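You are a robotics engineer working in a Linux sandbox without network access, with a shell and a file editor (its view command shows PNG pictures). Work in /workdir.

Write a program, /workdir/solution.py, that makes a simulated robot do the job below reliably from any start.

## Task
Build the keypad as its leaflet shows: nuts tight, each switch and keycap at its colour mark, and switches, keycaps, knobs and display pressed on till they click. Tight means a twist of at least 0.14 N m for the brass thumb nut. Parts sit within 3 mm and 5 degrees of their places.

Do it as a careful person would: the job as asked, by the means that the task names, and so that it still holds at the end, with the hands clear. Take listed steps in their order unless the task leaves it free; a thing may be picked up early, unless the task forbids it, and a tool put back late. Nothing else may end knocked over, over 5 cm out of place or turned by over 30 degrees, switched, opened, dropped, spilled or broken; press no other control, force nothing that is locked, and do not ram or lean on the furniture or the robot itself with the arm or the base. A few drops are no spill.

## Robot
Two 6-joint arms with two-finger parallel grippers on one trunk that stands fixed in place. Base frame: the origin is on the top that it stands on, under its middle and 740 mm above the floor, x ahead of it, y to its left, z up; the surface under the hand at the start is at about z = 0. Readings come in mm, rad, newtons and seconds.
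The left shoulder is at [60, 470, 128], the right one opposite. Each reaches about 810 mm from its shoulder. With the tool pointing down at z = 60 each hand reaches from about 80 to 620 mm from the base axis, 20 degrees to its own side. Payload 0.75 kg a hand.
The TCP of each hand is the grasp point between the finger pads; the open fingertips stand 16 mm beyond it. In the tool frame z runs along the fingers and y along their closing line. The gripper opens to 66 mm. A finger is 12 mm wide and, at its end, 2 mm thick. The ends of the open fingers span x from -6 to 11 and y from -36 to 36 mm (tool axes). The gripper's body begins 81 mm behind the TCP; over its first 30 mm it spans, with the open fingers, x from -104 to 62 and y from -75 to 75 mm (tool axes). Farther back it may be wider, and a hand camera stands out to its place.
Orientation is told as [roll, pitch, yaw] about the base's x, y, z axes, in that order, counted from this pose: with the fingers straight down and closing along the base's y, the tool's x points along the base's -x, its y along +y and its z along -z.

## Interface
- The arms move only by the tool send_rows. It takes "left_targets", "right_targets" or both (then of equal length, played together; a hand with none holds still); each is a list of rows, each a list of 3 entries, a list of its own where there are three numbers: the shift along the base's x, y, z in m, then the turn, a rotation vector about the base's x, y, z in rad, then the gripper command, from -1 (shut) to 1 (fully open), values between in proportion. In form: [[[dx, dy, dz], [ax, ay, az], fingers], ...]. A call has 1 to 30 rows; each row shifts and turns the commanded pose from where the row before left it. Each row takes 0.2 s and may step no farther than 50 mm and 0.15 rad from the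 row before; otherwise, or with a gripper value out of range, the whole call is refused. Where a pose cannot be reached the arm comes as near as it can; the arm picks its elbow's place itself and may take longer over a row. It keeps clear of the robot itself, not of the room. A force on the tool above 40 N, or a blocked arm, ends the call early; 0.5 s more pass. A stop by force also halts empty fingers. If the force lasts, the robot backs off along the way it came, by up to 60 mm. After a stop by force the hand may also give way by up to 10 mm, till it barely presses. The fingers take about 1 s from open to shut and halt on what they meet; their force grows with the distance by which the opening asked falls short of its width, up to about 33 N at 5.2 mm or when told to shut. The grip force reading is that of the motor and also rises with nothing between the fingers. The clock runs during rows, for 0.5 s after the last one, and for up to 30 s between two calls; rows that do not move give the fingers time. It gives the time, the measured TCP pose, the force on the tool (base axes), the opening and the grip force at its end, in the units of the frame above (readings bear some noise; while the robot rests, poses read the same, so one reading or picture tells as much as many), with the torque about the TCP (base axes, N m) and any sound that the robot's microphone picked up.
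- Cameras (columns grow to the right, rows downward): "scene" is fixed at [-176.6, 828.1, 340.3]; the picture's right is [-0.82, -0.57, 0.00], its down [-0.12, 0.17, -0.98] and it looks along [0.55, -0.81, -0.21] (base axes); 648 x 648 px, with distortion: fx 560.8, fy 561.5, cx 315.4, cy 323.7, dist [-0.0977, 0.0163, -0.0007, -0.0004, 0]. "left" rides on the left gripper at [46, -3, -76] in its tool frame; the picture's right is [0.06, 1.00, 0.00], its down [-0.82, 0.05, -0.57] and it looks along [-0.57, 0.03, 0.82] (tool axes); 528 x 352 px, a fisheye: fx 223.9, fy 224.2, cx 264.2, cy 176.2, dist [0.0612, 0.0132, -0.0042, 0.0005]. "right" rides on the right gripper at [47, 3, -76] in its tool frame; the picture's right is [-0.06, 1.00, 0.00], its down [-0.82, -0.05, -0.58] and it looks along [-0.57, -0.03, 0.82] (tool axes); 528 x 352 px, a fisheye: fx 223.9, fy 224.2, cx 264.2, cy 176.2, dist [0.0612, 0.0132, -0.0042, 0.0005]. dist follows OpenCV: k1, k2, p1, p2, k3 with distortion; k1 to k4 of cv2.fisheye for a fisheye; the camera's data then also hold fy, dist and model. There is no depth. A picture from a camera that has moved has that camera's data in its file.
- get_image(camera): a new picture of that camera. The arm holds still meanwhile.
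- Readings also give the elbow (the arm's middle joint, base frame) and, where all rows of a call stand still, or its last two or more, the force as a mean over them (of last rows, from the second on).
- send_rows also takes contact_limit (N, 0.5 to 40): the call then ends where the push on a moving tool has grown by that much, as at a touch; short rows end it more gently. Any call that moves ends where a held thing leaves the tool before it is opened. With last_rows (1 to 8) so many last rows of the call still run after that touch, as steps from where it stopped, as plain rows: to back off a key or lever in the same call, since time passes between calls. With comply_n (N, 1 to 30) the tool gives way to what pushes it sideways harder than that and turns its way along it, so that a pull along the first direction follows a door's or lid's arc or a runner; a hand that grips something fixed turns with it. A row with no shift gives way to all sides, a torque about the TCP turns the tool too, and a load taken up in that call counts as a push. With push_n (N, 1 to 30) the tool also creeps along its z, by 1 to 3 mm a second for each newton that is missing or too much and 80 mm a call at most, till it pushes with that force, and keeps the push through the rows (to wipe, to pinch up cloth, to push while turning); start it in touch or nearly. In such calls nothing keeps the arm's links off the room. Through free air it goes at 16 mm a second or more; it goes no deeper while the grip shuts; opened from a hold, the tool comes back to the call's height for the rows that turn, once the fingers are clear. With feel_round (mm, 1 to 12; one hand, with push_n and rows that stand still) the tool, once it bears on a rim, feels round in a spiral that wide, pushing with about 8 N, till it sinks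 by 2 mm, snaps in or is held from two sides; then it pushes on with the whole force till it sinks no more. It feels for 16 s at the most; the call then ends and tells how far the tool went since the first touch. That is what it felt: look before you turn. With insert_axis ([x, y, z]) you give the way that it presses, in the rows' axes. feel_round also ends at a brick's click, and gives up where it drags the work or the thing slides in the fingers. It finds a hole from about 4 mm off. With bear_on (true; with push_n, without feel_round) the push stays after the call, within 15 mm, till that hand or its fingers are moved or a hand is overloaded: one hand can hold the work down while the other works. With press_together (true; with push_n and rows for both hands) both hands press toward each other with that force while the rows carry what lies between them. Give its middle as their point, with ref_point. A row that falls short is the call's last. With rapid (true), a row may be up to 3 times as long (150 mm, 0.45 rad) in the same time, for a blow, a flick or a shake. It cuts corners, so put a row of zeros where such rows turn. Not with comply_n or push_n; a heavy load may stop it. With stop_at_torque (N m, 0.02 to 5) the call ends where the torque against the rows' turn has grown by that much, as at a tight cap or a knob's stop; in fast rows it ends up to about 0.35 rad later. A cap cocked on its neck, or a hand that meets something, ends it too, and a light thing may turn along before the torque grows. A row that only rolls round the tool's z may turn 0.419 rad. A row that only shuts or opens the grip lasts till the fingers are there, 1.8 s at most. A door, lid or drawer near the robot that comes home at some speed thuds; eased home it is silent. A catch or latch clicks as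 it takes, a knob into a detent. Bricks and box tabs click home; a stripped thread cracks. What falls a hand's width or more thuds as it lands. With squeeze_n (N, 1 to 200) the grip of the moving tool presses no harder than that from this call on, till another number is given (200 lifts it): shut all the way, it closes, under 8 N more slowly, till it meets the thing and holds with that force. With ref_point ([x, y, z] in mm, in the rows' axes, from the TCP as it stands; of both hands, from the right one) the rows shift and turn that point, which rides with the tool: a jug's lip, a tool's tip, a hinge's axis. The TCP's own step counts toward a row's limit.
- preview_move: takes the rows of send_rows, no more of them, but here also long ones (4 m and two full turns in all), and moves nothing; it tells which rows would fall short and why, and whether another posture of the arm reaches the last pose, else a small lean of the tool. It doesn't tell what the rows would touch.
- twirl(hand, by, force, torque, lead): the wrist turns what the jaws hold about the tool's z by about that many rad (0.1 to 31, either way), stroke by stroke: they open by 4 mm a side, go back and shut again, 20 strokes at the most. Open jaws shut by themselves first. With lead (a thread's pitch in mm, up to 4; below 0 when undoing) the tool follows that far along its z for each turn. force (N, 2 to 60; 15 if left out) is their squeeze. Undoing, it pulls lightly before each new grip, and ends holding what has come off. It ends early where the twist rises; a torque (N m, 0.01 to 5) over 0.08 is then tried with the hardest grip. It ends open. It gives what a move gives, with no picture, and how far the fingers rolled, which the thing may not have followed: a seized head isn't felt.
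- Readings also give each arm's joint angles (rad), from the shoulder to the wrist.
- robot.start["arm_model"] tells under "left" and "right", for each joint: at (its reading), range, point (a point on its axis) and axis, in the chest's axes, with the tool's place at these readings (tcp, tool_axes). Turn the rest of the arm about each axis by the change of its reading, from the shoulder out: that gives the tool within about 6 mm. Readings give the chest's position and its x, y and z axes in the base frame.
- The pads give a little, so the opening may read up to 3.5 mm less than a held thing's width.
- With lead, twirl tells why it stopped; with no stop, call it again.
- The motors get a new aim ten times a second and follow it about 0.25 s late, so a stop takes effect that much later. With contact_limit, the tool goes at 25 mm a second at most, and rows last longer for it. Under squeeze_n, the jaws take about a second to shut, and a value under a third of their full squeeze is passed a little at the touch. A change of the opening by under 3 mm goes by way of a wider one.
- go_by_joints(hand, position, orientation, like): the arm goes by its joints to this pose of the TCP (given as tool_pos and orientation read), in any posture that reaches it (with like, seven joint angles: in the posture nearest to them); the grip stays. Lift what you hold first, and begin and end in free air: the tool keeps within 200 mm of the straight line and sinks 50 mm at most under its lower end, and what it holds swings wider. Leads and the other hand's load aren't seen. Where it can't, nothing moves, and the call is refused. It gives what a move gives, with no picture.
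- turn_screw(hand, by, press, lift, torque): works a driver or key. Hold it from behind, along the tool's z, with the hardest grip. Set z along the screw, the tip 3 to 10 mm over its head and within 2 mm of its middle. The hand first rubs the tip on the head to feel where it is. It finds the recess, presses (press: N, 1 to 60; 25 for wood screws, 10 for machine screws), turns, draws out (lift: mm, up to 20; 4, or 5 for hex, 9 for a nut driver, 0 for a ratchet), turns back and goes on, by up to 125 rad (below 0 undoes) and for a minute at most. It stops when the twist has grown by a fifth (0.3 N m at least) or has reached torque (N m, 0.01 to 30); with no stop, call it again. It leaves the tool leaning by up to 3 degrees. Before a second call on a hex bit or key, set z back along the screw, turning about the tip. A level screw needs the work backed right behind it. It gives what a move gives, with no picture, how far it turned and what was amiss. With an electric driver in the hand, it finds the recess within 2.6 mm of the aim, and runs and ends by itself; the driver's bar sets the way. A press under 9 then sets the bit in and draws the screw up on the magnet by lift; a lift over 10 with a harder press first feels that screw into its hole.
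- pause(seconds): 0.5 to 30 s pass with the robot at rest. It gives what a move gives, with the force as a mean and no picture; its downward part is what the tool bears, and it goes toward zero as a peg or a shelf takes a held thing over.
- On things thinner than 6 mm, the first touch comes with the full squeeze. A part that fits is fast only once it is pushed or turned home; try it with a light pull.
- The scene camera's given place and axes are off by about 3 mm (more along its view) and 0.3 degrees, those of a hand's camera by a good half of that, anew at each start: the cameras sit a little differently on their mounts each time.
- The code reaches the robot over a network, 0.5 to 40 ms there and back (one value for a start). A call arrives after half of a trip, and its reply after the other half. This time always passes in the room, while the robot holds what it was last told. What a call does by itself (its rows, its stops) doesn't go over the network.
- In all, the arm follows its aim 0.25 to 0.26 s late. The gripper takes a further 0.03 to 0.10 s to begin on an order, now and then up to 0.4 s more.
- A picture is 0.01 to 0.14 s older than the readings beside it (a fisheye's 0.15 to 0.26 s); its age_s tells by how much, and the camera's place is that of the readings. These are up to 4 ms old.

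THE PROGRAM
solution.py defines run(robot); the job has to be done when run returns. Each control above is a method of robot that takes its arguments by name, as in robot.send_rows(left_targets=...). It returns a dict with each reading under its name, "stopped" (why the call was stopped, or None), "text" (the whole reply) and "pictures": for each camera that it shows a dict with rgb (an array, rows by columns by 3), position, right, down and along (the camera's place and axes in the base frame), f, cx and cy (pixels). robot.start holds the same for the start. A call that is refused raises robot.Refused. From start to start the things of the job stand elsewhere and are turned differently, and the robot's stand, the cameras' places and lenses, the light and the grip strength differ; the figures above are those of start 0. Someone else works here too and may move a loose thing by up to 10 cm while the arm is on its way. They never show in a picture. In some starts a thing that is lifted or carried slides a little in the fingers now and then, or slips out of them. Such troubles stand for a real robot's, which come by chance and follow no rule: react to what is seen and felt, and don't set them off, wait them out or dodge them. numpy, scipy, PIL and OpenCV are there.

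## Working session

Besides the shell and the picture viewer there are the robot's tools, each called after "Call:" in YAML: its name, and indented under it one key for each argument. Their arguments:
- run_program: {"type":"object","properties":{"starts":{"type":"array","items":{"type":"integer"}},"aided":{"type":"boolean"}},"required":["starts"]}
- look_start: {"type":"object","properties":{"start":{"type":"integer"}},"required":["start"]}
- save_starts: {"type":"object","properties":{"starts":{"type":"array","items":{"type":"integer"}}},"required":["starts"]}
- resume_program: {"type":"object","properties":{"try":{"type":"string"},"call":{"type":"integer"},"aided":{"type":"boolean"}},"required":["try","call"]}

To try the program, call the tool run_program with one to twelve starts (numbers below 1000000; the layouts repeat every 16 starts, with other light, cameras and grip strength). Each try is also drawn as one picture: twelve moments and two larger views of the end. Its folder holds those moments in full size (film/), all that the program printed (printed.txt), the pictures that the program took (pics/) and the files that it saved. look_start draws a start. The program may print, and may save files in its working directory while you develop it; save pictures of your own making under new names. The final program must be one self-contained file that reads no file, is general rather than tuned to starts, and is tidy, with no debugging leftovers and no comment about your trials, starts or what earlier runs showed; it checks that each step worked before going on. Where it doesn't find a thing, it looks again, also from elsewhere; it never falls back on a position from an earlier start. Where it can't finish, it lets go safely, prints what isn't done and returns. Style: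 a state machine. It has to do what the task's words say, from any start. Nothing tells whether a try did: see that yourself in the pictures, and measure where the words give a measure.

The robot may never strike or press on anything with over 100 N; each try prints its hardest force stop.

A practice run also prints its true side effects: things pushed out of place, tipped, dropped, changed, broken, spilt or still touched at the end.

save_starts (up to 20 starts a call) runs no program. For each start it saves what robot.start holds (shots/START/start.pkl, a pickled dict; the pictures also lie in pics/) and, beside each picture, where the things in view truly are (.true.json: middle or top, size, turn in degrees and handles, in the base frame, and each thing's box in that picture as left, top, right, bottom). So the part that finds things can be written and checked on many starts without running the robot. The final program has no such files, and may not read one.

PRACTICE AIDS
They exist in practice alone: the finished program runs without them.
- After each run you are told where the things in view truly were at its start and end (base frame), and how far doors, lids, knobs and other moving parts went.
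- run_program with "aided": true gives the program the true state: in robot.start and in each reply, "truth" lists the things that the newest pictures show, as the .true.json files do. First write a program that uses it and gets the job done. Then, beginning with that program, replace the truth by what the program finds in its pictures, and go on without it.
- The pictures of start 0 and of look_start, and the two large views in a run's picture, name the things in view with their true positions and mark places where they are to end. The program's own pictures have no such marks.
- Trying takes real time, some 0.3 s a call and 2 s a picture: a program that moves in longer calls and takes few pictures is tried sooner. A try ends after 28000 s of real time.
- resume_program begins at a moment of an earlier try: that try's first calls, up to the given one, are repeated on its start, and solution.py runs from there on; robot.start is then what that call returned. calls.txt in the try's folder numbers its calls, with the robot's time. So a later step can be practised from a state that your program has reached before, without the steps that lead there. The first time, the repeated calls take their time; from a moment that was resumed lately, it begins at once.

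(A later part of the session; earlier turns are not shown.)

Call:
run_program:
  starts: [192,193,194,195,196,197,198,199,200,201]
  aided: false

```text
start 192: the program ran to its end; ended at 2269 s after 1212 calls; force stops 0; side effects: none; picture: runs/037_start192/film.png
truly, at the start (base frame, mm): keypad case middle [257.0, 10.0, 20.0], turned -90.0 degrees; keypad circuit board middle [464.0, 153.0, 17.0], turned 87.0 degrees; damper frame middle [329.0, 290.0, 22.0], turned -90.0 degrees; switch plate middle [392.0, 290.0, 21.0], turned -90.0 degrees; brass thumb nut middle [365.0, -165.0, 15.0], turned -90.0 degrees; brass thumb nut middle [365.0, -217.0, 15.0], turned -90.0 degrees; red key switch middle [136.0, -331.0, 7.0], turned -86.0 degrees; brown key switch middle [165.0, -148.0, 7.0], turned -1.0 degrees; blue key switch middle [208.0, -363.0, 15.0], turned -7.0 degrees; white key switch middle [222.0, -270.0, 15.0], turned -177.0 degrees; green key switch middle [253.0, -343.0, 15.0], turned -90.0 degrees; yellow key switch middle [124.0, -172.0, 7.0], turned -45.0 degrees; red keycap middle [284.0, -199.0, 13.0], turned 176.0 degrees; brown keycap middle [296.0, -340.0, 13.0], turned -124.0 degrees; blue keycap middle [307.0, -250.0, 13.0], turned -90.0 degrees; white keycap middle [323.0, -445.0, 5.0], turned 9.0 degrees
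truly, at the end (base frame, mm): keypad case middle [305.0, -17.0, 20.0], turned -34.0 degrees; keypad circuit board middle [304.0, -18.0, 29.0], turned -34.0 degrees; switch plate middle [297.0, -29.0, 25.0], turned -34.0 degrees; brass thumb nut middle [360.0, -71.0, 33.0], turned -29.0 degrees; brass thumb nut middle [234.0, 13.0, 33.0], turned 151.0 degrees; brown key switch middle [273.0, -12.0, 29.0], turned -34.0 degrees; white key switch middle [305.0, -34.0, 29.0], turned 146.0 degrees; yellow key switch middle [337.0, -55.0, 29.0], turned -123.0 degrees; red keycap middle [257.0, -2.0, 38.0], turned -33.0 degrees; blue keycap middle [289.0, -23.0, 38.0], turned 56.0 degrees; encoder knob middle [225.0, 52.0, 36.0], turned 8.0 degrees; encoder knob middle [398.0, -63.0, 36.0], turned -46.0 degrees; display module middle [313.0, -4.0, 26.0], turned 146.0 degrees; red trackball ball middle [221.0, 499.0, 24.0], turned 14.0 degrees; small white dish middle [221.0, 499.0, 10.0], turned 14.0 degrees; mailer leaflet middle [639.0, 440.0, 133.0], turned -90.0 degrees
the brass nut has borne 0.25 N m
the brass nut has borne 0.24 N m
trouble in find_part: the white switch is not where it had been
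the keypad is built

start 193: the program ran to its end; ended at 2281 s after 1201 calls; force stops 0; side effects: none; picture: runs/037_start193/film.png
truly, at the start (base frame, mm): keypad case middle [347.0, -48.0, 20.0], turned -7.0 degrees; keypad circuit board middle [250.0, 273.0, 29.0], turned -90.0 degrees; damper frame middle [331.0, 273.0, 22.0], turned -90.0 degrees; switch plate middle [394.0, 273.0, 21.0], turned -90.0 degrees; brass thumb nut middle [432.0, -208.0, 15.0], turned 145.0 degrees; brass thumb nut middle [388.0, -248.0, 15.0], turned 25.0 degrees; red key switch middle [276.0, -328.0, 15.0], turned 142.0 degrees; brown key switch middle [237.0, -167.0, 15.0], turned 10.0 degrees; blue key switch middle [96.0, -301.0, 7.0], turned -165.0 degrees; white key switch middle [215.0, -279.0, 15.0], turned -101.0 degrees; green key switch middle [99.0, -360.0, 7.0], turned 45.0 degrees; yellow key switch middle [207.0, -200.0, 15.0], turned -48.0 degrees; red keycap middle [323.0, -228.0, 13.0], turned 2.0 degrees; brown keycap middle [309.0, -364.0, 13.0], turned -90.0 degrees; blue keycap middle [309.0, -267.0, 13.0], turned -90.0 degrees; white keycap middle [355.0, -489.0, 5.0], turned 80.0 degrees
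truly, at the end (base frame, mm): keypad case middle [315.0, -20.0, 20.0], turned -31.0 degrees; keypad circuit board middle [313.0, -22.0, 29.0], turned -31.0 degrees; damper frame middle [307.0, -33.0, 23.0], turned -31.0 degrees; switch plate middle [307.0, -34.0, 25.0], turned -31.0 degrees; brass thumb nut middle [372.0, -72.0, 33.0], turned 155.0 degrees; brass thumb nut middle [242.0, 6.0, 33.0], turned -79.0 degrees; red key switch middle [266.0, -9.0, 29.0], turned -121.0 degrees; brown key switch middle [282.0, -19.0, 29.0], turned 149.0 degrees; red keycap middle [266.0, -9.0, 38.0], turned 149.0 degrees; brown keycap middle [282.0, -19.0, 38.0], turned 58.0 degrees; blue keycap middle [299.0, -28.0, 38.0], turned 59.0 degrees; green keycap middle [331.0, -48.0, 38.0], turned -121.0 degrees; encoder knob middle [231.0, 44.0, 36.0], turned 7.0 degrees; display module middle [322.0, -8.0, 26.0], turned 149.0 degrees; red trackball ball middle [272.0, 531.0, 24.0], turned -19.0 degrees; small white dish middle [272.0, 531.0, 10.0], turned -19.0 degrees
the brass nut has borne 0.19 N m
the brass nut has borne 0.20 N m
trouble in align_part: the right arm was stopped on its way: stopped in row 8 (right hand): the held thing left the tool; the commanded pose is now the measured one
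the blue switch slipped out of the fingers
trouble in pick_part: the green switch is no longer in the hand
the green switch slipped out of the fingers
trouble in check_hold: the right arm was stopped on its way: stopped in row 6 (right hand): the held thing left the tool; the commanded pose is now the measured one
the yellow cap slipped out of the fingers
the keypad is built

start 194: the program ran to its end; ended at 2013 s after 1096 calls; force stops 0; side effects: none; picture: runs/037_start194/film.png
truly, at the start (base frame, mm): keypad case middle [275.0, 1.0, 20.0], turned -88.0 degrees; keypad circuit board middle [256.0, 281.0, 29.0], turned -88.0 degrees; damper frame middle [337.0, 284.0, 22.0], turned -88.0 degrees; switch plate middle [401.0, 286.0, 21.0], turned -88.0 degrees; brass thumb nut middle [405.0, -168.0, 15.0], turned 97.0 degrees; brass thumb nut middle [391.0, -222.0, 15.0], turned -88.0 degrees; red key switch middle [229.0, -314.0, 15.0], turned 103.0 degrees; brown key switch middle [176.0, -125.0, 7.0], turned 34.0 degrees; blue key switch middle [41.0, -315.0, 7.0], turned -144.0 degrees; white key switch middle [87.0, -187.0, 7.0], turned -8.0 degrees; green key switch middle [284.0, -352.0, 15.0], turned -88.0 degrees; yellow key switch middle [198.0, -198.0, 7.0], turned 116.0 degrees; red keycap middle [320.0, -170.0, 13.0], turned -101.0 degrees; brown keycap middle [338.0, -354.0, 13.0], turned -88.0 degrees; blue keycap middle [301.0, -269.0, 13.0], turned -39.0 degrees; white keycap middle [215.0, -483.0, 5.0], turned -72.0 degrees
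truly, at the end (base frame, mm): keypad case middle [319.0, -18.0, 20.0], turned -34.0 degrees; keypad circuit board middle [318.0, -18.0, 29.0], turned -34.0 degrees; switch plate middle [310.0, -30.0, 26.0], turned -34.0 degrees; brass thumb nut middle [373.0, -73.0, 33.0], turned 162.0 degrees; brass thumb nut middle [248.0, 13.0, 33.0], turned 159.0 degrees; brown key switch middle [287.0, -13.0, 29.0], turned 146.0 degrees; red keycap middle [271.0, -2.0, 38.0], turned -34.0 degrees; brown keycap middle [287.0, -13.0, 38.0], turned 56.0 degrees; blue keycap middle [303.0, -24.0, 38.0], turned 56.0 degrees; white keycap middle [318.0, -35.0, 38.0], turned -124.0 degrees; green keycap middle [334.0, -45.0, 38.0], turned -35.0 degrees; yellow keycap middle [350.0, -56.0, 38.0], turned -125.0 degrees; encoder knob middle [240.0, 52.0, 36.0], turned 107.0 degrees; encoder knob middle [412.0, -66.0, 36.0], turned 56.0 degrees; display module middle [327.0, -5.0, 27.0], turned -34.0 degrees; small white dish middle [298.0, 534.0, 10.0], turned -3.0 degrees
the brass nut has borne 0.27 N m
the brass nut has borne 0.26 N m
trouble in pick_part: the yellow switch is no longer in the hand
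the yellow switch slipped out of the fingers
trouble in align_part: the right arm was stopped on its way: stopped in row 8 (right hand): the held thing left the tool; the commanded pose is now the measured one
the yellow switch slipped out of the fingers
the keypad is built

start 195: the program ran to its end; ended at 2157 s after 1131 calls; force stops 0; side effects: none; picture: runs/037_start195/film.png
truly, at the start (base frame, mm): keypad case middle [427.0, 59.0, 20.0], turned -77.0 degrees; keypad circuit board middle [248.0, 290.0, 29.0], turned -90.0 degrees; damper frame middle [329.0, 290.0, 22.0], turned -90.0 degrees; switch plate middle [393.0, 290.0, 21.0], turned -90.0 degrees; brass thumb nut middle [388.0, -111.0, 15.0], turned 173.0 degrees; brass thumb nut middle [431.0, -200.0, 15.0], turned 64.0 degrees; red key switch middle [267.0, -272.0, 15.0], turned -69.0 degrees; brown key switch middle [234.0, -145.0, 15.0], turned -156.0 degrees; blue key switch middle [253.0, -390.0, 15.0], turned -90.0 degrees; white key switch middle [220.0, -242.0, 15.0], turned -159.0 degrees; green key switch middle [186.0, -335.0, 15.0], turned 176.0 degrees; yellow key switch middle [245.0, -190.0, 15.0], turned 17.0 degrees; red keycap middle [307.0, -201.0, 13.0], turned -90.0 degrees; brown keycap middle [331.0, -355.0, 13.0], turned -91.0 degrees; blue keycap middle [307.0, -250.0, 13.0], turned -90.0 degrees; white keycap middle [287.0, -424.0, 11.0], turned 165.0 degrees
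truly, at the end (base frame, mm): keypad case middle [317.0, -12.0, 20.0], turned -30.0 degrees; keypad circuit board middle [315.0, -13.0, 29.0], turned -30.0 degrees; damper frame middle [309.0, -24.0, 23.0], turned -30.0 degrees; switch plate middle [308.0, -25.0, 25.0], turned -30.0 degrees; brass thumb nut middle [243.0, 13.0, 33.0], turned -37.0 degrees; brass thumb nut middle [375.0, -63.0, 33.0], turned 67.0 degrees; red key switch middle [267.0, -1.0, 29.0], turned 60.0 degrees; brown key switch middle [284.0, -11.0, 29.0], turned -31.0 degrees; blue key switch middle [300.0, -20.0, 29.0], turned 60.0 degrees; white key switch middle [317.0, -30.0, 29.0], turned 151.0 degrees; green key switch middle [333.0, -39.0, 29.0], turned 150.0 degrees; yellow key switch middle [350.0, -49.0, 29.0], turned -30.0 degrees; red keycap middle [267.0, -1.0, 38.0], turned 60.0 degrees; brown keycap middle [284.0, -11.0, 38.0], turned 60.0 degrees; blue keycap middle [300.0, -20.0, 38.0], turned 59.0 degrees; white keycap middle [317.0, -30.0, 38.0], turned 61.0 degrees
the brass nut has borne 0.26 N m
the brass nut has borne 0.24 N m
the keypad is built

start 196: the program ran to its end; ended at 3309 s after 1650 calls; force stops 0; side effects: none; picture: runs/037_start196/film.png
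truly, at the start (base frame, mm): keypad case middle [288.0, 9.0, 19.0], turned -5.0 degrees; keypad circuit board middle [279.0, 287.0, 29.0], turned -92.0 degrees; damper frame middle [360.0, 284.0, 22.0], turned -92.0 degrees; switch plate middle [423.0, 282.0, 21.0], turned -92.0 degrees; brass thumb nut middle [417.0, -147.0, 15.0], turned 44.0 degrees; brass thumb nut middle [377.0, -224.0, 15.0], turned -92.0 degrees; red key switch middle [235.0, -300.0, 15.0], turned -6.0 degrees; brown key switch middle [221.0, -156.0, 15.0], turned -142.0 degrees; blue key switch middle [213.0, -400.0, 15.0], turned -20.0 degrees; white key switch middle [180.0, -230.0, 7.0], turned -12.0 degrees; green key switch middle [185.0, -349.0, 8.0], turned 97.0 degrees; yellow key switch middle [203.0, -194.0, 15.0], turned -149.0 degrees; red keycap middle [320.0, -206.0, 13.0], turned -92.0 degrees; brown keycap middle [314.0, -351.0, 13.0], turned -92.0 degrees; blue keycap middle [318.0, -254.0, 13.0], turned -92.0 degrees; white keycap middle [277.0, -382.0, 13.0], turned -102.0 degrees
truly, at the end (base frame, mm): keypad case middle [322.0, -60.0, 20.0], turned -45.0 degrees; keypad circuit board middle [321.0, -62.0, 29.0], turned -45.0 degrees; damper frame middle [312.0, -71.0, 23.0], turned -45.0 degrees; switch plate middle [310.0, -71.0, 26.0], turned -45.0 degrees; brass thumb nut middle [365.0, -125.0, 33.0], turned 91.0 degrees; brass thumb nut middle [258.0, -17.0, 33.0], turned 141.0 degrees; red key switch middle [277.0, -37.0, 29.0], turned 135.0 degrees; brown key switch middle [291.0, -50.0, 29.0], turned -46.0 degrees; yellow key switch middle [344.0, -104.0, 29.0], turned 45.0 degrees; red keycap middle [277.0, -37.0, 38.0], turned 44.0 degrees; brown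 keycap middle [291.0, -50.0, 38.0], turned 134.0 degrees; blue keycap middle [304.0, -64.0, 38.0], turned -46.0 degrees; white keycap middle [317.0, -77.0, 38.0], turned 135.0 degrees; green keycap middle [331.0, -91.0, 38.0], turned -136.0 degrees; yellow keycap middle [344.0, -104.0, 38.0], turned 135.0 degrees; encoder knob middle [257.0, 22.0, 36.0], turned 29.0 degrees
trouble in check_hold: the right arm was stopped on its way: stopped in row 3 (right hand): the held thing left the tool; the commanded pose is now the measured one
the brass nut slipped out of the fingers
the brass nut has borne 0.24 N m
the brass nut has borne 0.19 N m
trouble in check_hold: the right arm was stopped on its way: stopped in row 29 (right hand): the held thing left the tool; the commanded pose is now the measured one
the white switch slipped out of the fingers
trouble in pick_part: the green switch is no longer in the hand
the green switch slipped out of the fingers
trouble in check_hold: the right arm was stopped on its way: stopped in row 5 (right hand): the held thing left the tool; the commanded pose is now the measured one
the yellow switch slipped out of the fingers
trouble in align_part: the right arm was stopped on its way: stopped in row 13 (right hand): the held thing left the tool; the commanded pose is now the measured one
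the brown cap slipped out of the fingers
trouble in align_part: the right arm was stopped on its way: stopped in row 9 (right hand): the held thing left the tool; the commanded pose is now the measured one
the blue cap slipped out of the fingers
trouble in find_part: the blue cap had to be searched for anew
trouble in check_hold: the right arm was stopped on its way: stopped in row 11 (right hand): the held thing left the tool; the commanded pose is now the measured one
the yellow cap slipped out of the fingers
the keypad is built

start 197: the program ran to its end; ended at 2151 s after 1140 calls; force stops 0; side effects: none; picture: runs/037_start197/film.png
truly, at the start (base frame, mm): keypad case middle [231.0, -15.0, 20.0], turned 152.0 degrees; keypad circuit board middle [198.0, 290.0, 29.0], turned -90.0 degrees; damper frame middle [279.0, 290.0, 22.0], turned -90.0 degrees; switch plate middle [342.0, 290.0, 21.0], turned -90.0 degrees; brass thumb nut middle [360.0, -168.0, 15.0], turned -109.0 degrees; brass thumb nut middle [411.0, -218.0, 15.0], turned -177.0 degrees; red key switch middle [203.0, -296.0, 15.0], turned -90.0 degrees; brown key switch middle [203.0, -155.0, 15.0], turned -90.0 degrees; blue key switch middle [221.0, -399.0, 15.0], turned 47.0 degrees; white key switch middle [180.0, -265.0, 15.0], turned 8.0 degrees; green key switch middle [195.0, -350.0, 15.0], turned 177.0 degrees; yellow key switch middle [238.0, -185.0, 15.0], turned -106.0 degrees; red keycap middle [298.0, -181.0, 13.0], turned 71.0 degrees; brown keycap middle [257.0, -347.0, 13.0], turned -90.0 degrees; blue keycap middle [257.0, -250.0, 13.0], turned -90.0 degrees; white keycap middle [285.0, -430.0, 9.0], turned -57.0 degrees
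truly, at the end (base frame, mm): keypad case middle [301.0, -29.0, 20.0], turned -171.0 degrees; keypad circuit board middle [300.0, -28.0, 29.0], turned -170.0 degrees; switch plate middle [299.0, -14.0, 26.0], turned -170.0 degrees; brass thumb nut middle [374.0, -2.0, 33.0], turned -5.0 degrees; brass thumb nut middle [224.0, -27.0, 33.0], turned 69.0 degrees; white key switch middle [289.0, -16.0, 29.0], turned -171.0 degrees; red keycap middle [346.0, -7.0, 38.0], turned 9.0 degrees; brown keycap middle [327.0, -10.0, 38.0], turned -81.0 degrees; blue keycap middle [308.0, -13.0, 38.0], turned -81.0 degrees; white keycap middle [289.0, -16.0, 38.0], turned -81.0 degrees; green keycap middle [270.0, -19.0, 38.0], turned 99.0 degrees; yellow keycap middle [252.0, -23.0, 38.0], turned 99.0 degrees; encoder knob middle [200.0, -59.0, 36.0], turned -98.0 degrees; encoder knob middle [405.0, -24.0, 36.0], turned -139.0 degrees; display module middle [303.0, -43.0, 26.0], turned 9.0 degrees; mailer leaflet middle [589.0, 440.0, 133.0], turned -90.0 degrees
the brass nut has borne 0.25 N m
trouble in check_part: the case was not where it had been
the brass nut has borne 0.28 N m
the brass nut has borne 0.27 N m
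the keypad is built

start 198: the program ran to its end; ended at 1958 s after 1047 calls; force stops 0; side effects: none; picture: runs/037_start198/film.png
truly, at the start (base frame, mm): keypad case middle [363.0, 10.0, 20.0], turned 3.0 degrees; keypad circuit board middle [457.0, 195.0, 17.0], turned -90.0 degrees; damper frame middle [329.0, 290.0, 22.0], turned -90.0 degrees; switch plate middle [392.0, 290.0, 21.0], turned -90.0 degrees; brass thumb nut middle [440.0, -109.0, 15.0], turned 88.0 degrees; brass thumb nut middle [366.0, -204.0, 15.0], turned -142.0 degrees; red key switch middle [242.0, -296.0, 15.0], turned -124.0 degrees; brown key switch middle [281.0, -137.0, 15.0], turned -156.0 degrees; blue key switch middle [236.0, -447.0, 7.0], turned 67.0 degrees; white key switch middle [278.0, -254.0, 15.0], turned -30.0 degrees; green key switch middle [253.0, -343.0, 15.0], turned -90.0 degrees; yellow key switch middle [253.0, -202.0, 15.0], turned -90.0 degrees; red keycap middle [307.0, -201.0, 13.0], turned -90.0 degrees; brown keycap middle [307.0, -347.0, 13.0], turned -90.0 degrees; blue keycap middle [339.0, -275.0, 13.0], turned 108.0 degrees; white keycap middle [307.0, -395.0, 13.0], turned -90.0 degrees
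truly, at the end (base frame, mm): keypad case middle [307.0, -4.0, 20.0], turned -28.0 degrees; keypad circuit board middle [306.0, -5.0, 29.0], turned -28.0 degrees; switch plate middle [299.0, -18.0, 26.0], turned -28.0 degrees; brass thumb nut middle [367.0, -53.0, 33.0], turned 106.0 degrees; brass thumb nut middle [233.0, 18.0, 33.0], turned 112.0 degrees; red key switch middle [257.0, 5.0, 29.0], turned -28.0 degrees; white key switch middle [308.0, -21.0, 29.0], turned -118.0 degrees; yellow key switch middle [342.0, -39.0, 29.0], turned 152.0 degrees; red keycap middle [257.0, 5.0, 38.0], turned 63.0 degrees; brown keycap middle [274.0, -4.0, 38.0], turned 63.0 degrees; blue keycap middle [291.0, -13.0, 38.0], turned -118.0 degrees; white keycap middle [308.0, -21.0, 38.0], turned -118.0 degrees; green keycap middle [325.0, -30.0, 38.0], turned 62.0 degrees; yellow keycap middle [342.0, -39.0, 38.0], turned -117.0 degrees; encoder knob middle [404.0, -41.0, 36.0], turned -117.0 degrees; encoder knob middle [220.0, 55.0, 36.0], turned -144.0 degrees
the brass nut has borne 0.18 N m
the brass nut has borne 0.23 N m
trouble in pick_part: the yellow switch is no longer in the hand
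the yellow switch slipped out of the fingers
the keypad is built

start 199: the program ran to its end; ended at 3030 s after 1573 calls; force stops 0; side effects: none; picture: runs/037_start199/film.png
truly, at the start (base frame, mm): keypad case middle [257.0, 10.0, 20.0], turned -90.0 degrees; keypad circuit board middle [486.0, 79.0, 17.0], turned -98.0 degrees; damper frame middle [329.0, 290.0, 22.0], turned -90.0 degrees; switch plate middle [392.0, 290.0, 21.0], turned -90.0 degrees; brass thumb nut middle [348.0, -130.0, 15.0], turned 45.0 degrees; brass thumb nut middle [365.0, -217.0, 15.0], turned -90.0 degrees; red key switch middle [174.0, -260.0, 7.0], turned -178.0 degrees; brown key switch middle [99.0, -39.0, 7.0], turned -41.0 degrees; blue key switch middle [227.0, -411.0, 15.0], turned -160.0 degrees; white key switch middle [216.0, -240.0, 15.0], turned -13.0 degrees; green key switch middle [241.0, -332.0, 15.0], turned 64.0 degrees; yellow key switch middle [204.0, -164.0, 15.0], turned -136.0 degrees; red keycap middle [294.0, -209.0, 13.0], turned 35.0 degrees; brown keycap middle [326.0, -339.0, 13.0], turned 68.0 degrees; blue keycap middle [307.0, -250.0, 13.0], turned -90.0 degrees; white keycap middle [326.0, -398.0, 13.0], turned 178.0 degrees
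truly, at the end (base frame, mm): keypad case middle [320.0, -11.0, 20.0], turned -41.0 degrees; keypad circuit board middle [319.0, -12.0, 29.0], turned -41.0 degrees; damper frame middle [310.0, -22.0, 23.0], turned -41.0 degrees; switch plate middle [310.0, -22.0, 26.0], turned -41.0 degrees; brass thumb nut middle [253.0, 27.0, 33.0], turned -161.0 degrees; brass thumb nut middle [368.0, -72.0, 33.0], turned -44.0 degrees; red key switch middle [274.0, 9.0, 29.0], turned -131.0 degrees; brown key switch middle [289.0, -3.0, 29.0], turned 139.0 degrees; blue key switch middle [303.0, -16.0, 29.0], turned -41.0 degrees; white key switch middle [318.0, -28.0, 29.0], turned -130.0 degrees; green key switch middle [332.0, -40.0, 29.0], turned -40.0 degrees; yellow key switch middle [347.0, -53.0, 29.0], turned 139.0 degrees; red keycap middle [274.0, 9.0, 38.0], turned 50.0 degrees; brown keycap middle [289.0, -3.0, 38.0], turned 140.0 degrees; blue keycap middle [303.0, -16.0, 38.0], turned 49.0 degrees; white keycap middle [318.0, -28.0, 38.0], turned 140.0 degrees
trouble in lay_board: the case was not where it had been
trouble in check_part: the case was not where it had been
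the brass nut has borne 0.21 N m
the brass nut has borne 0.22 N m
trouble in check_hold: the right arm was stopped on its way: stopped in row 19 (right hand): the held thing left the tool; the commanded pose is now the measured one
the red cap slipped out of the fingers
trouble in set_part_down: the right arm was stopped on its way: stopped in row 12 (right hand): the held thing left the tool; the commanded pose is now the measured one
the red cap slipped out of the fingers
trouble in find_part: the grey knob had to be searched for anew
the keypad is built

start 200: the program ran to its end; ended at 2292 s after 1194 calls; force stops 0; side effects: none; picture: runs/037_start200/film.png
truly, at the start (base frame, mm): keypad case middle [411.0, 25.0, 20.0], turned 91.0 degrees; keypad circuit board middle [248.0, 290.0, 29.0], turned -90.0 degrees; damper frame middle [329.0, 290.0, 22.0], turned -90.0 degrees; switch plate middle [393.0, 290.0, 21.0], turned -90.0 degrees; brass thumb nut middle [412.0, -149.0, 15.0], turned -32.0 degrees; brass thumb nut middle [389.0, -231.0, 15.0], turned -108.0 degrees; red key switch middle [241.0, -309.0, 15.0], turned -72.0 degrees; brown key switch middle [157.0, -57.0, 7.0], turned -66.0 degrees; blue key switch middle [206.0, -442.0, 7.0], turned -85.0 degrees; white key switch middle [271.0, -253.0, 15.0], turned 30.0 degrees; green key switch middle [250.0, -389.0, 15.0], turned 136.0 degrees; yellow key switch middle [218.0, -160.0, 15.0], turned -57.0 degrees; red keycap middle [287.0, -189.0, 13.0], turned 65.0 degrees; brown keycap middle [307.0, -347.0, 13.0], turned -90.0 degrees; blue keycap middle [341.0, -247.0, 13.0], turned 102.0 degrees; white keycap middle [293.0, -419.0, 13.0], turned -55.0 degrees
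truly, at the end (base frame, mm): keypad case middle [318.0, -13.0, 20.0], turned 141.0 degrees; keypad circuit board middle [319.0, -11.0, 29.0], turned 141.0 degrees; damper frame middle [327.0, -1.0, 23.0], turned 141.0 degrees; switch plate middle [328.0, -1.0, 26.0], turned 141.0 degrees; brass thumb nut middle [268.0, 47.0, 33.0], turned -11.0 degrees; brass thumb nut middle [386.0, -49.0, 33.0], turned -46.0 degrees; red key switch middle [365.0, -31.0, 29.0], turned -129.0 degrees; brown key switch middle [350.0, -19.0, 29.0], turned 141.0 degrees; blue key switch middle [335.0, -8.0, 29.0], turned -129.0 degrees; white key switch middle [320.0, 4.0, 29.0], turned 142.0 degrees; green key switch middle [305.0, 16.0, 29.0], turned 51.0 degrees; yellow key switch middle [290.0, 28.0, 29.0], turned 51.0 degrees; red keycap middle [365.0, -31.0, 38.0], turned -39.0 degrees; brown keycap middle [350.0, -19.0, 38.0], turned -129.0 degrees; blue keycap middle [335.0, -8.0, 38.0], turned 51.0 degrees; white keycap middle [320.0, 4.0, 38.0], turned 141.0 degrees
trouble in move_case: the left arm was stopped on its way: stopped in row 2 (left hand): the held thing left the tool; the commanded pose is now the measured one
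the brass nut has borne 0.22 N m
the brass nut has borne 0.22 N m
trouble in align_part: the right arm was stopped on its way: stopped in row 10 (right hand): the held thing left the tool; the commanded pose is now the measured one
the green switch slipped out of the fingers
the keypad is built

start 201: the program ran to its end; ended at 1859 s after 1023 calls; force stops 0; side effects: none; picture: runs/037_start201/film.png
truly, at the start (base frame, mm): keypad case middle [276.0, 50.0, 19.0], turned -178.0 degrees; keypad circuit board middle [261.0, 281.0, 29.0], turned -90.0 degrees; damper frame middle [342.0, 280.0, 22.0], turned -90.0 degrees; switch plate middle [405.0, 280.0, 21.0], turned -90.0 degrees; brass thumb nut middle [426.0, -167.0, 15.0], turned -129.0 degrees; brass thumb nut middle [433.0, -245.0, 15.0], turned 22.0 degrees; red key switch middle [262.0, -288.0, 15.0], turned 32.0 degrees; brown key switch middle [234.0, -162.0, 15.0], turned 7.0 degrees; blue key switch middle [211.0, -421.0, 15.0], turned 7.0 degrees; white key switch middle [219.0, -271.0, 15.0], turned -134.0 degrees; green key switch middle [250.0, -339.0, 15.0], turned -128.0 degrees; yellow key switch middle [281.0, -211.0, 15.0], turned 93.0 degrees; red keycap middle [330.0, -214.0, 13.0], turned 156.0 degrees; brown keycap middle [316.0, -357.0, 13.0], turned -90.0 degrees; blue keycap middle [317.0, -260.0, 13.0], turned -90.0 degrees; white keycap middle [402.0, -521.0, 5.0], turned 121.0 degrees
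truly, at the end (base frame, mm): keypad case middle [329.0, -18.0, 20.0], turned 157.0 degrees; keypad circuit board middle [329.0, -17.0, 29.0], turned 157.0 degrees; switch plate middle [335.0, -5.0, 25.0], turned 157.0 degrees; brass thumb nut middle [405.0, -34.0, 33.0], turned -108.0 degrees; brass thumb nut middle [264.0, 25.0, 33.0], turned -145.0 degrees; white key switch middle [326.0, -1.0, 29.0], turned -22.0 degrees; green key switch middle [308.0, 6.0, 29.0], turned -23.0 degrees; red keycap middle [378.0, -23.0, 38.0], turned 67.0 degrees; brown keycap middle [361.0, -16.0, 38.0], turned -113.0 degrees; blue keycap middle [343.0, -9.0, 38.0], turned -113.0 degrees; white keycap middle [326.0, -1.0, 38.0], turned 157.0 degrees; green keycap middle [308.0, 6.0, 38.0], turned 68.0 degrees; yellow keycap middle [290.0, 13.0, 38.0], turned 67.0 degrees; encoder knob middle [420.0, -70.0, 36.0], turned 18.0 degrees; encoder knob middle [228.0, 10.0, 36.0], turned 100.0 degrees; display module middle [323.0, -32.0, 26.0], turned -23.0 degrees
the brass nut has borne 0.20 N m
the brass nut has borne 0.24 N m
trouble in find_part: the white switch is not where it had been
the keypad is built
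```

```bash
cd /workdir; cmp solution.py tmp/solution_C.py && echo same; grep -c "dbg\|open(" solution.py; ls runs/037_start192 runs/037_start192/film; python3 - <<'EOF'
import cv2,glob,numpy as np
rows=[]
for s in range(192,202):
    fs=sorted(glob.glob(f'/workdir/runs/037_start{s}/pics/*_right.png'),key=lambda f:int(f.split('/')[-1].split('_')[0]))
    im=cv2.imread(fs[-6]);cv2.putText(im,str(s),(8,28),0,0.9,(0,0,255),2);rows.append(im)
rows+= [np.zeros_like(rows[0])]*2
cv2.imwrite('/workdir/tmp/end037.png',np.vstack([np.hstack(rows[i:i+3]) for i in range(0,12,3)]))
EOF
```

```text
same
0
runs/037_start192:
calls.txt
film
film.png
pics
printed.txt
solution.py

runs/037_start192/film:
00_0s.png
01_57s.png
02_127s.png
03_210s.png
04_329s.png
05_510s.png
06_825s.png
07_1018s.png
08_1254s.png
09_1548s.png
10_1907s.png
11_2269s.png
```

View /workdir/tmp/end037.png

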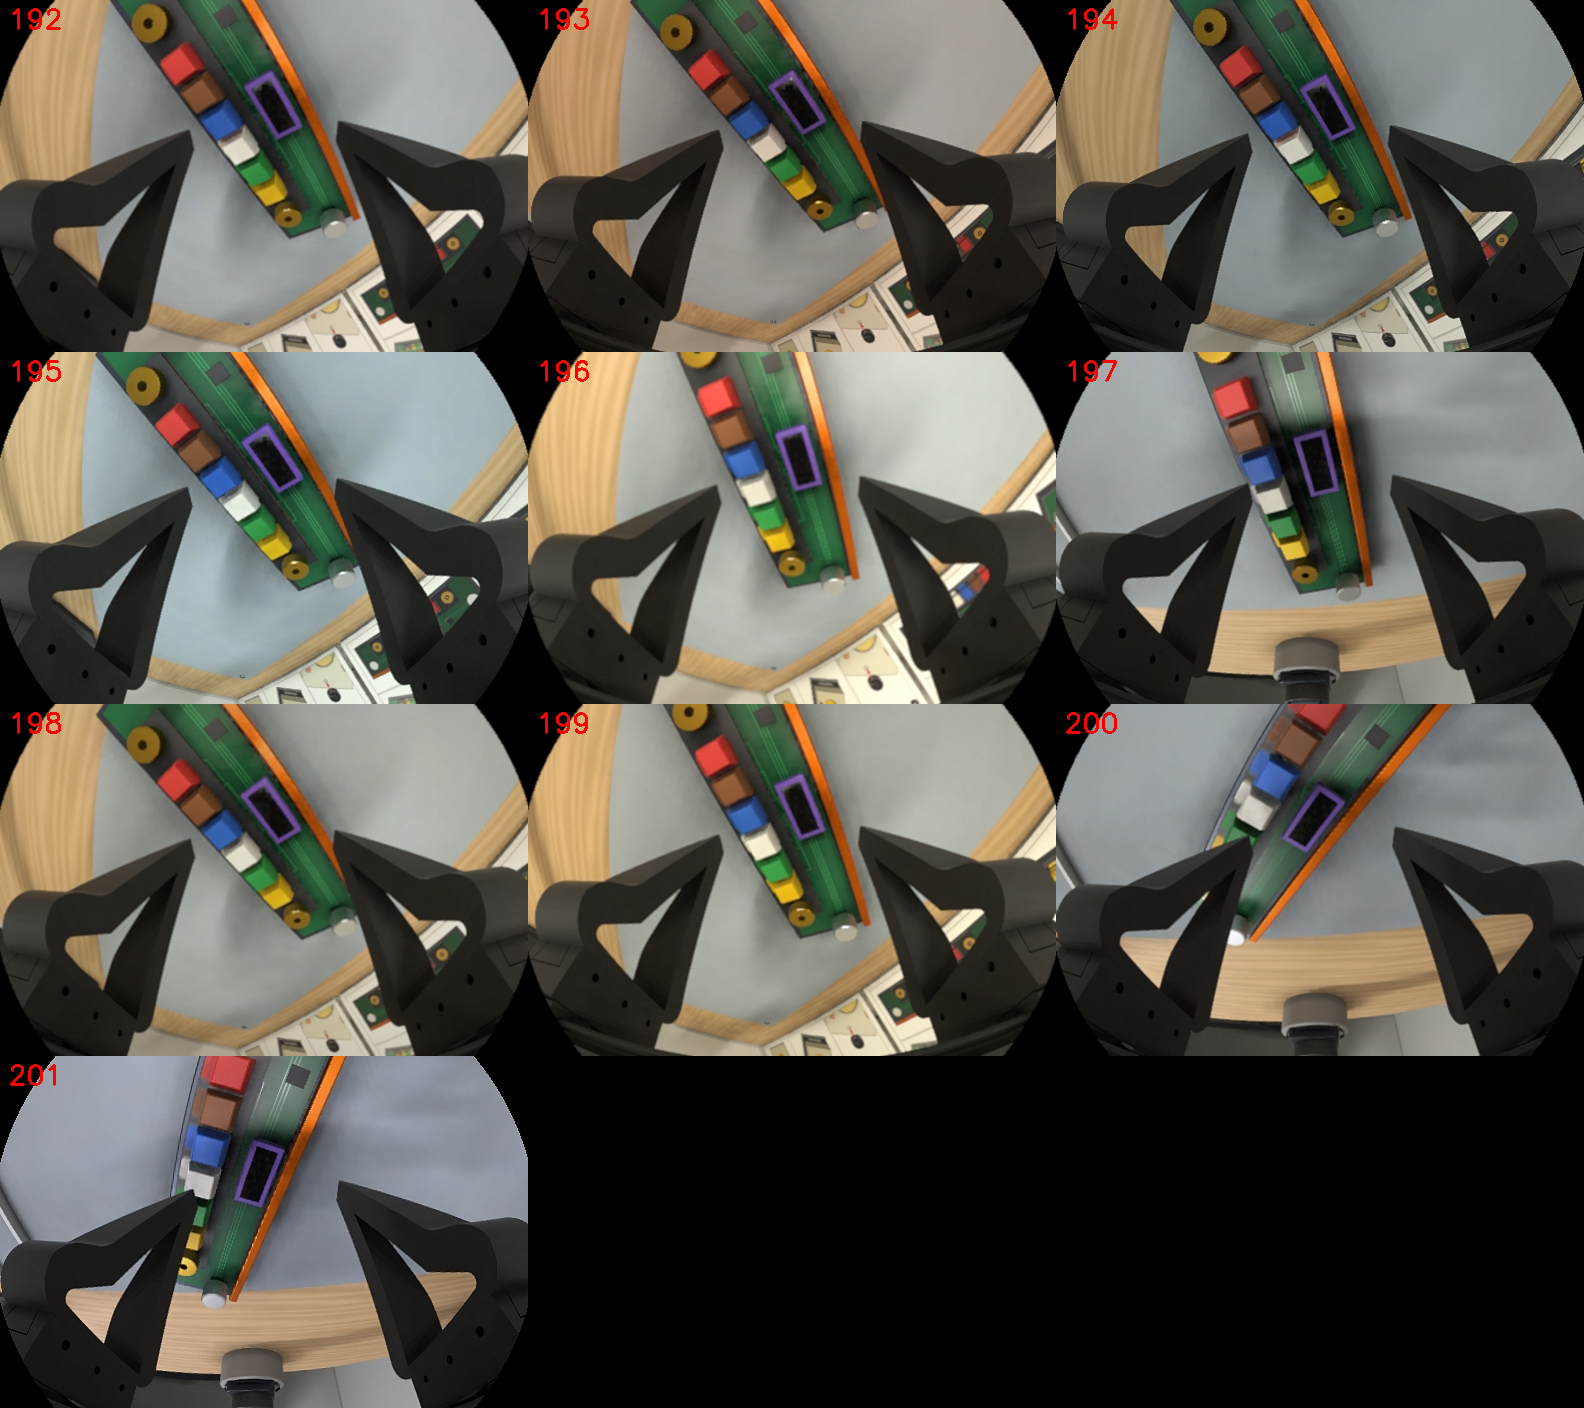

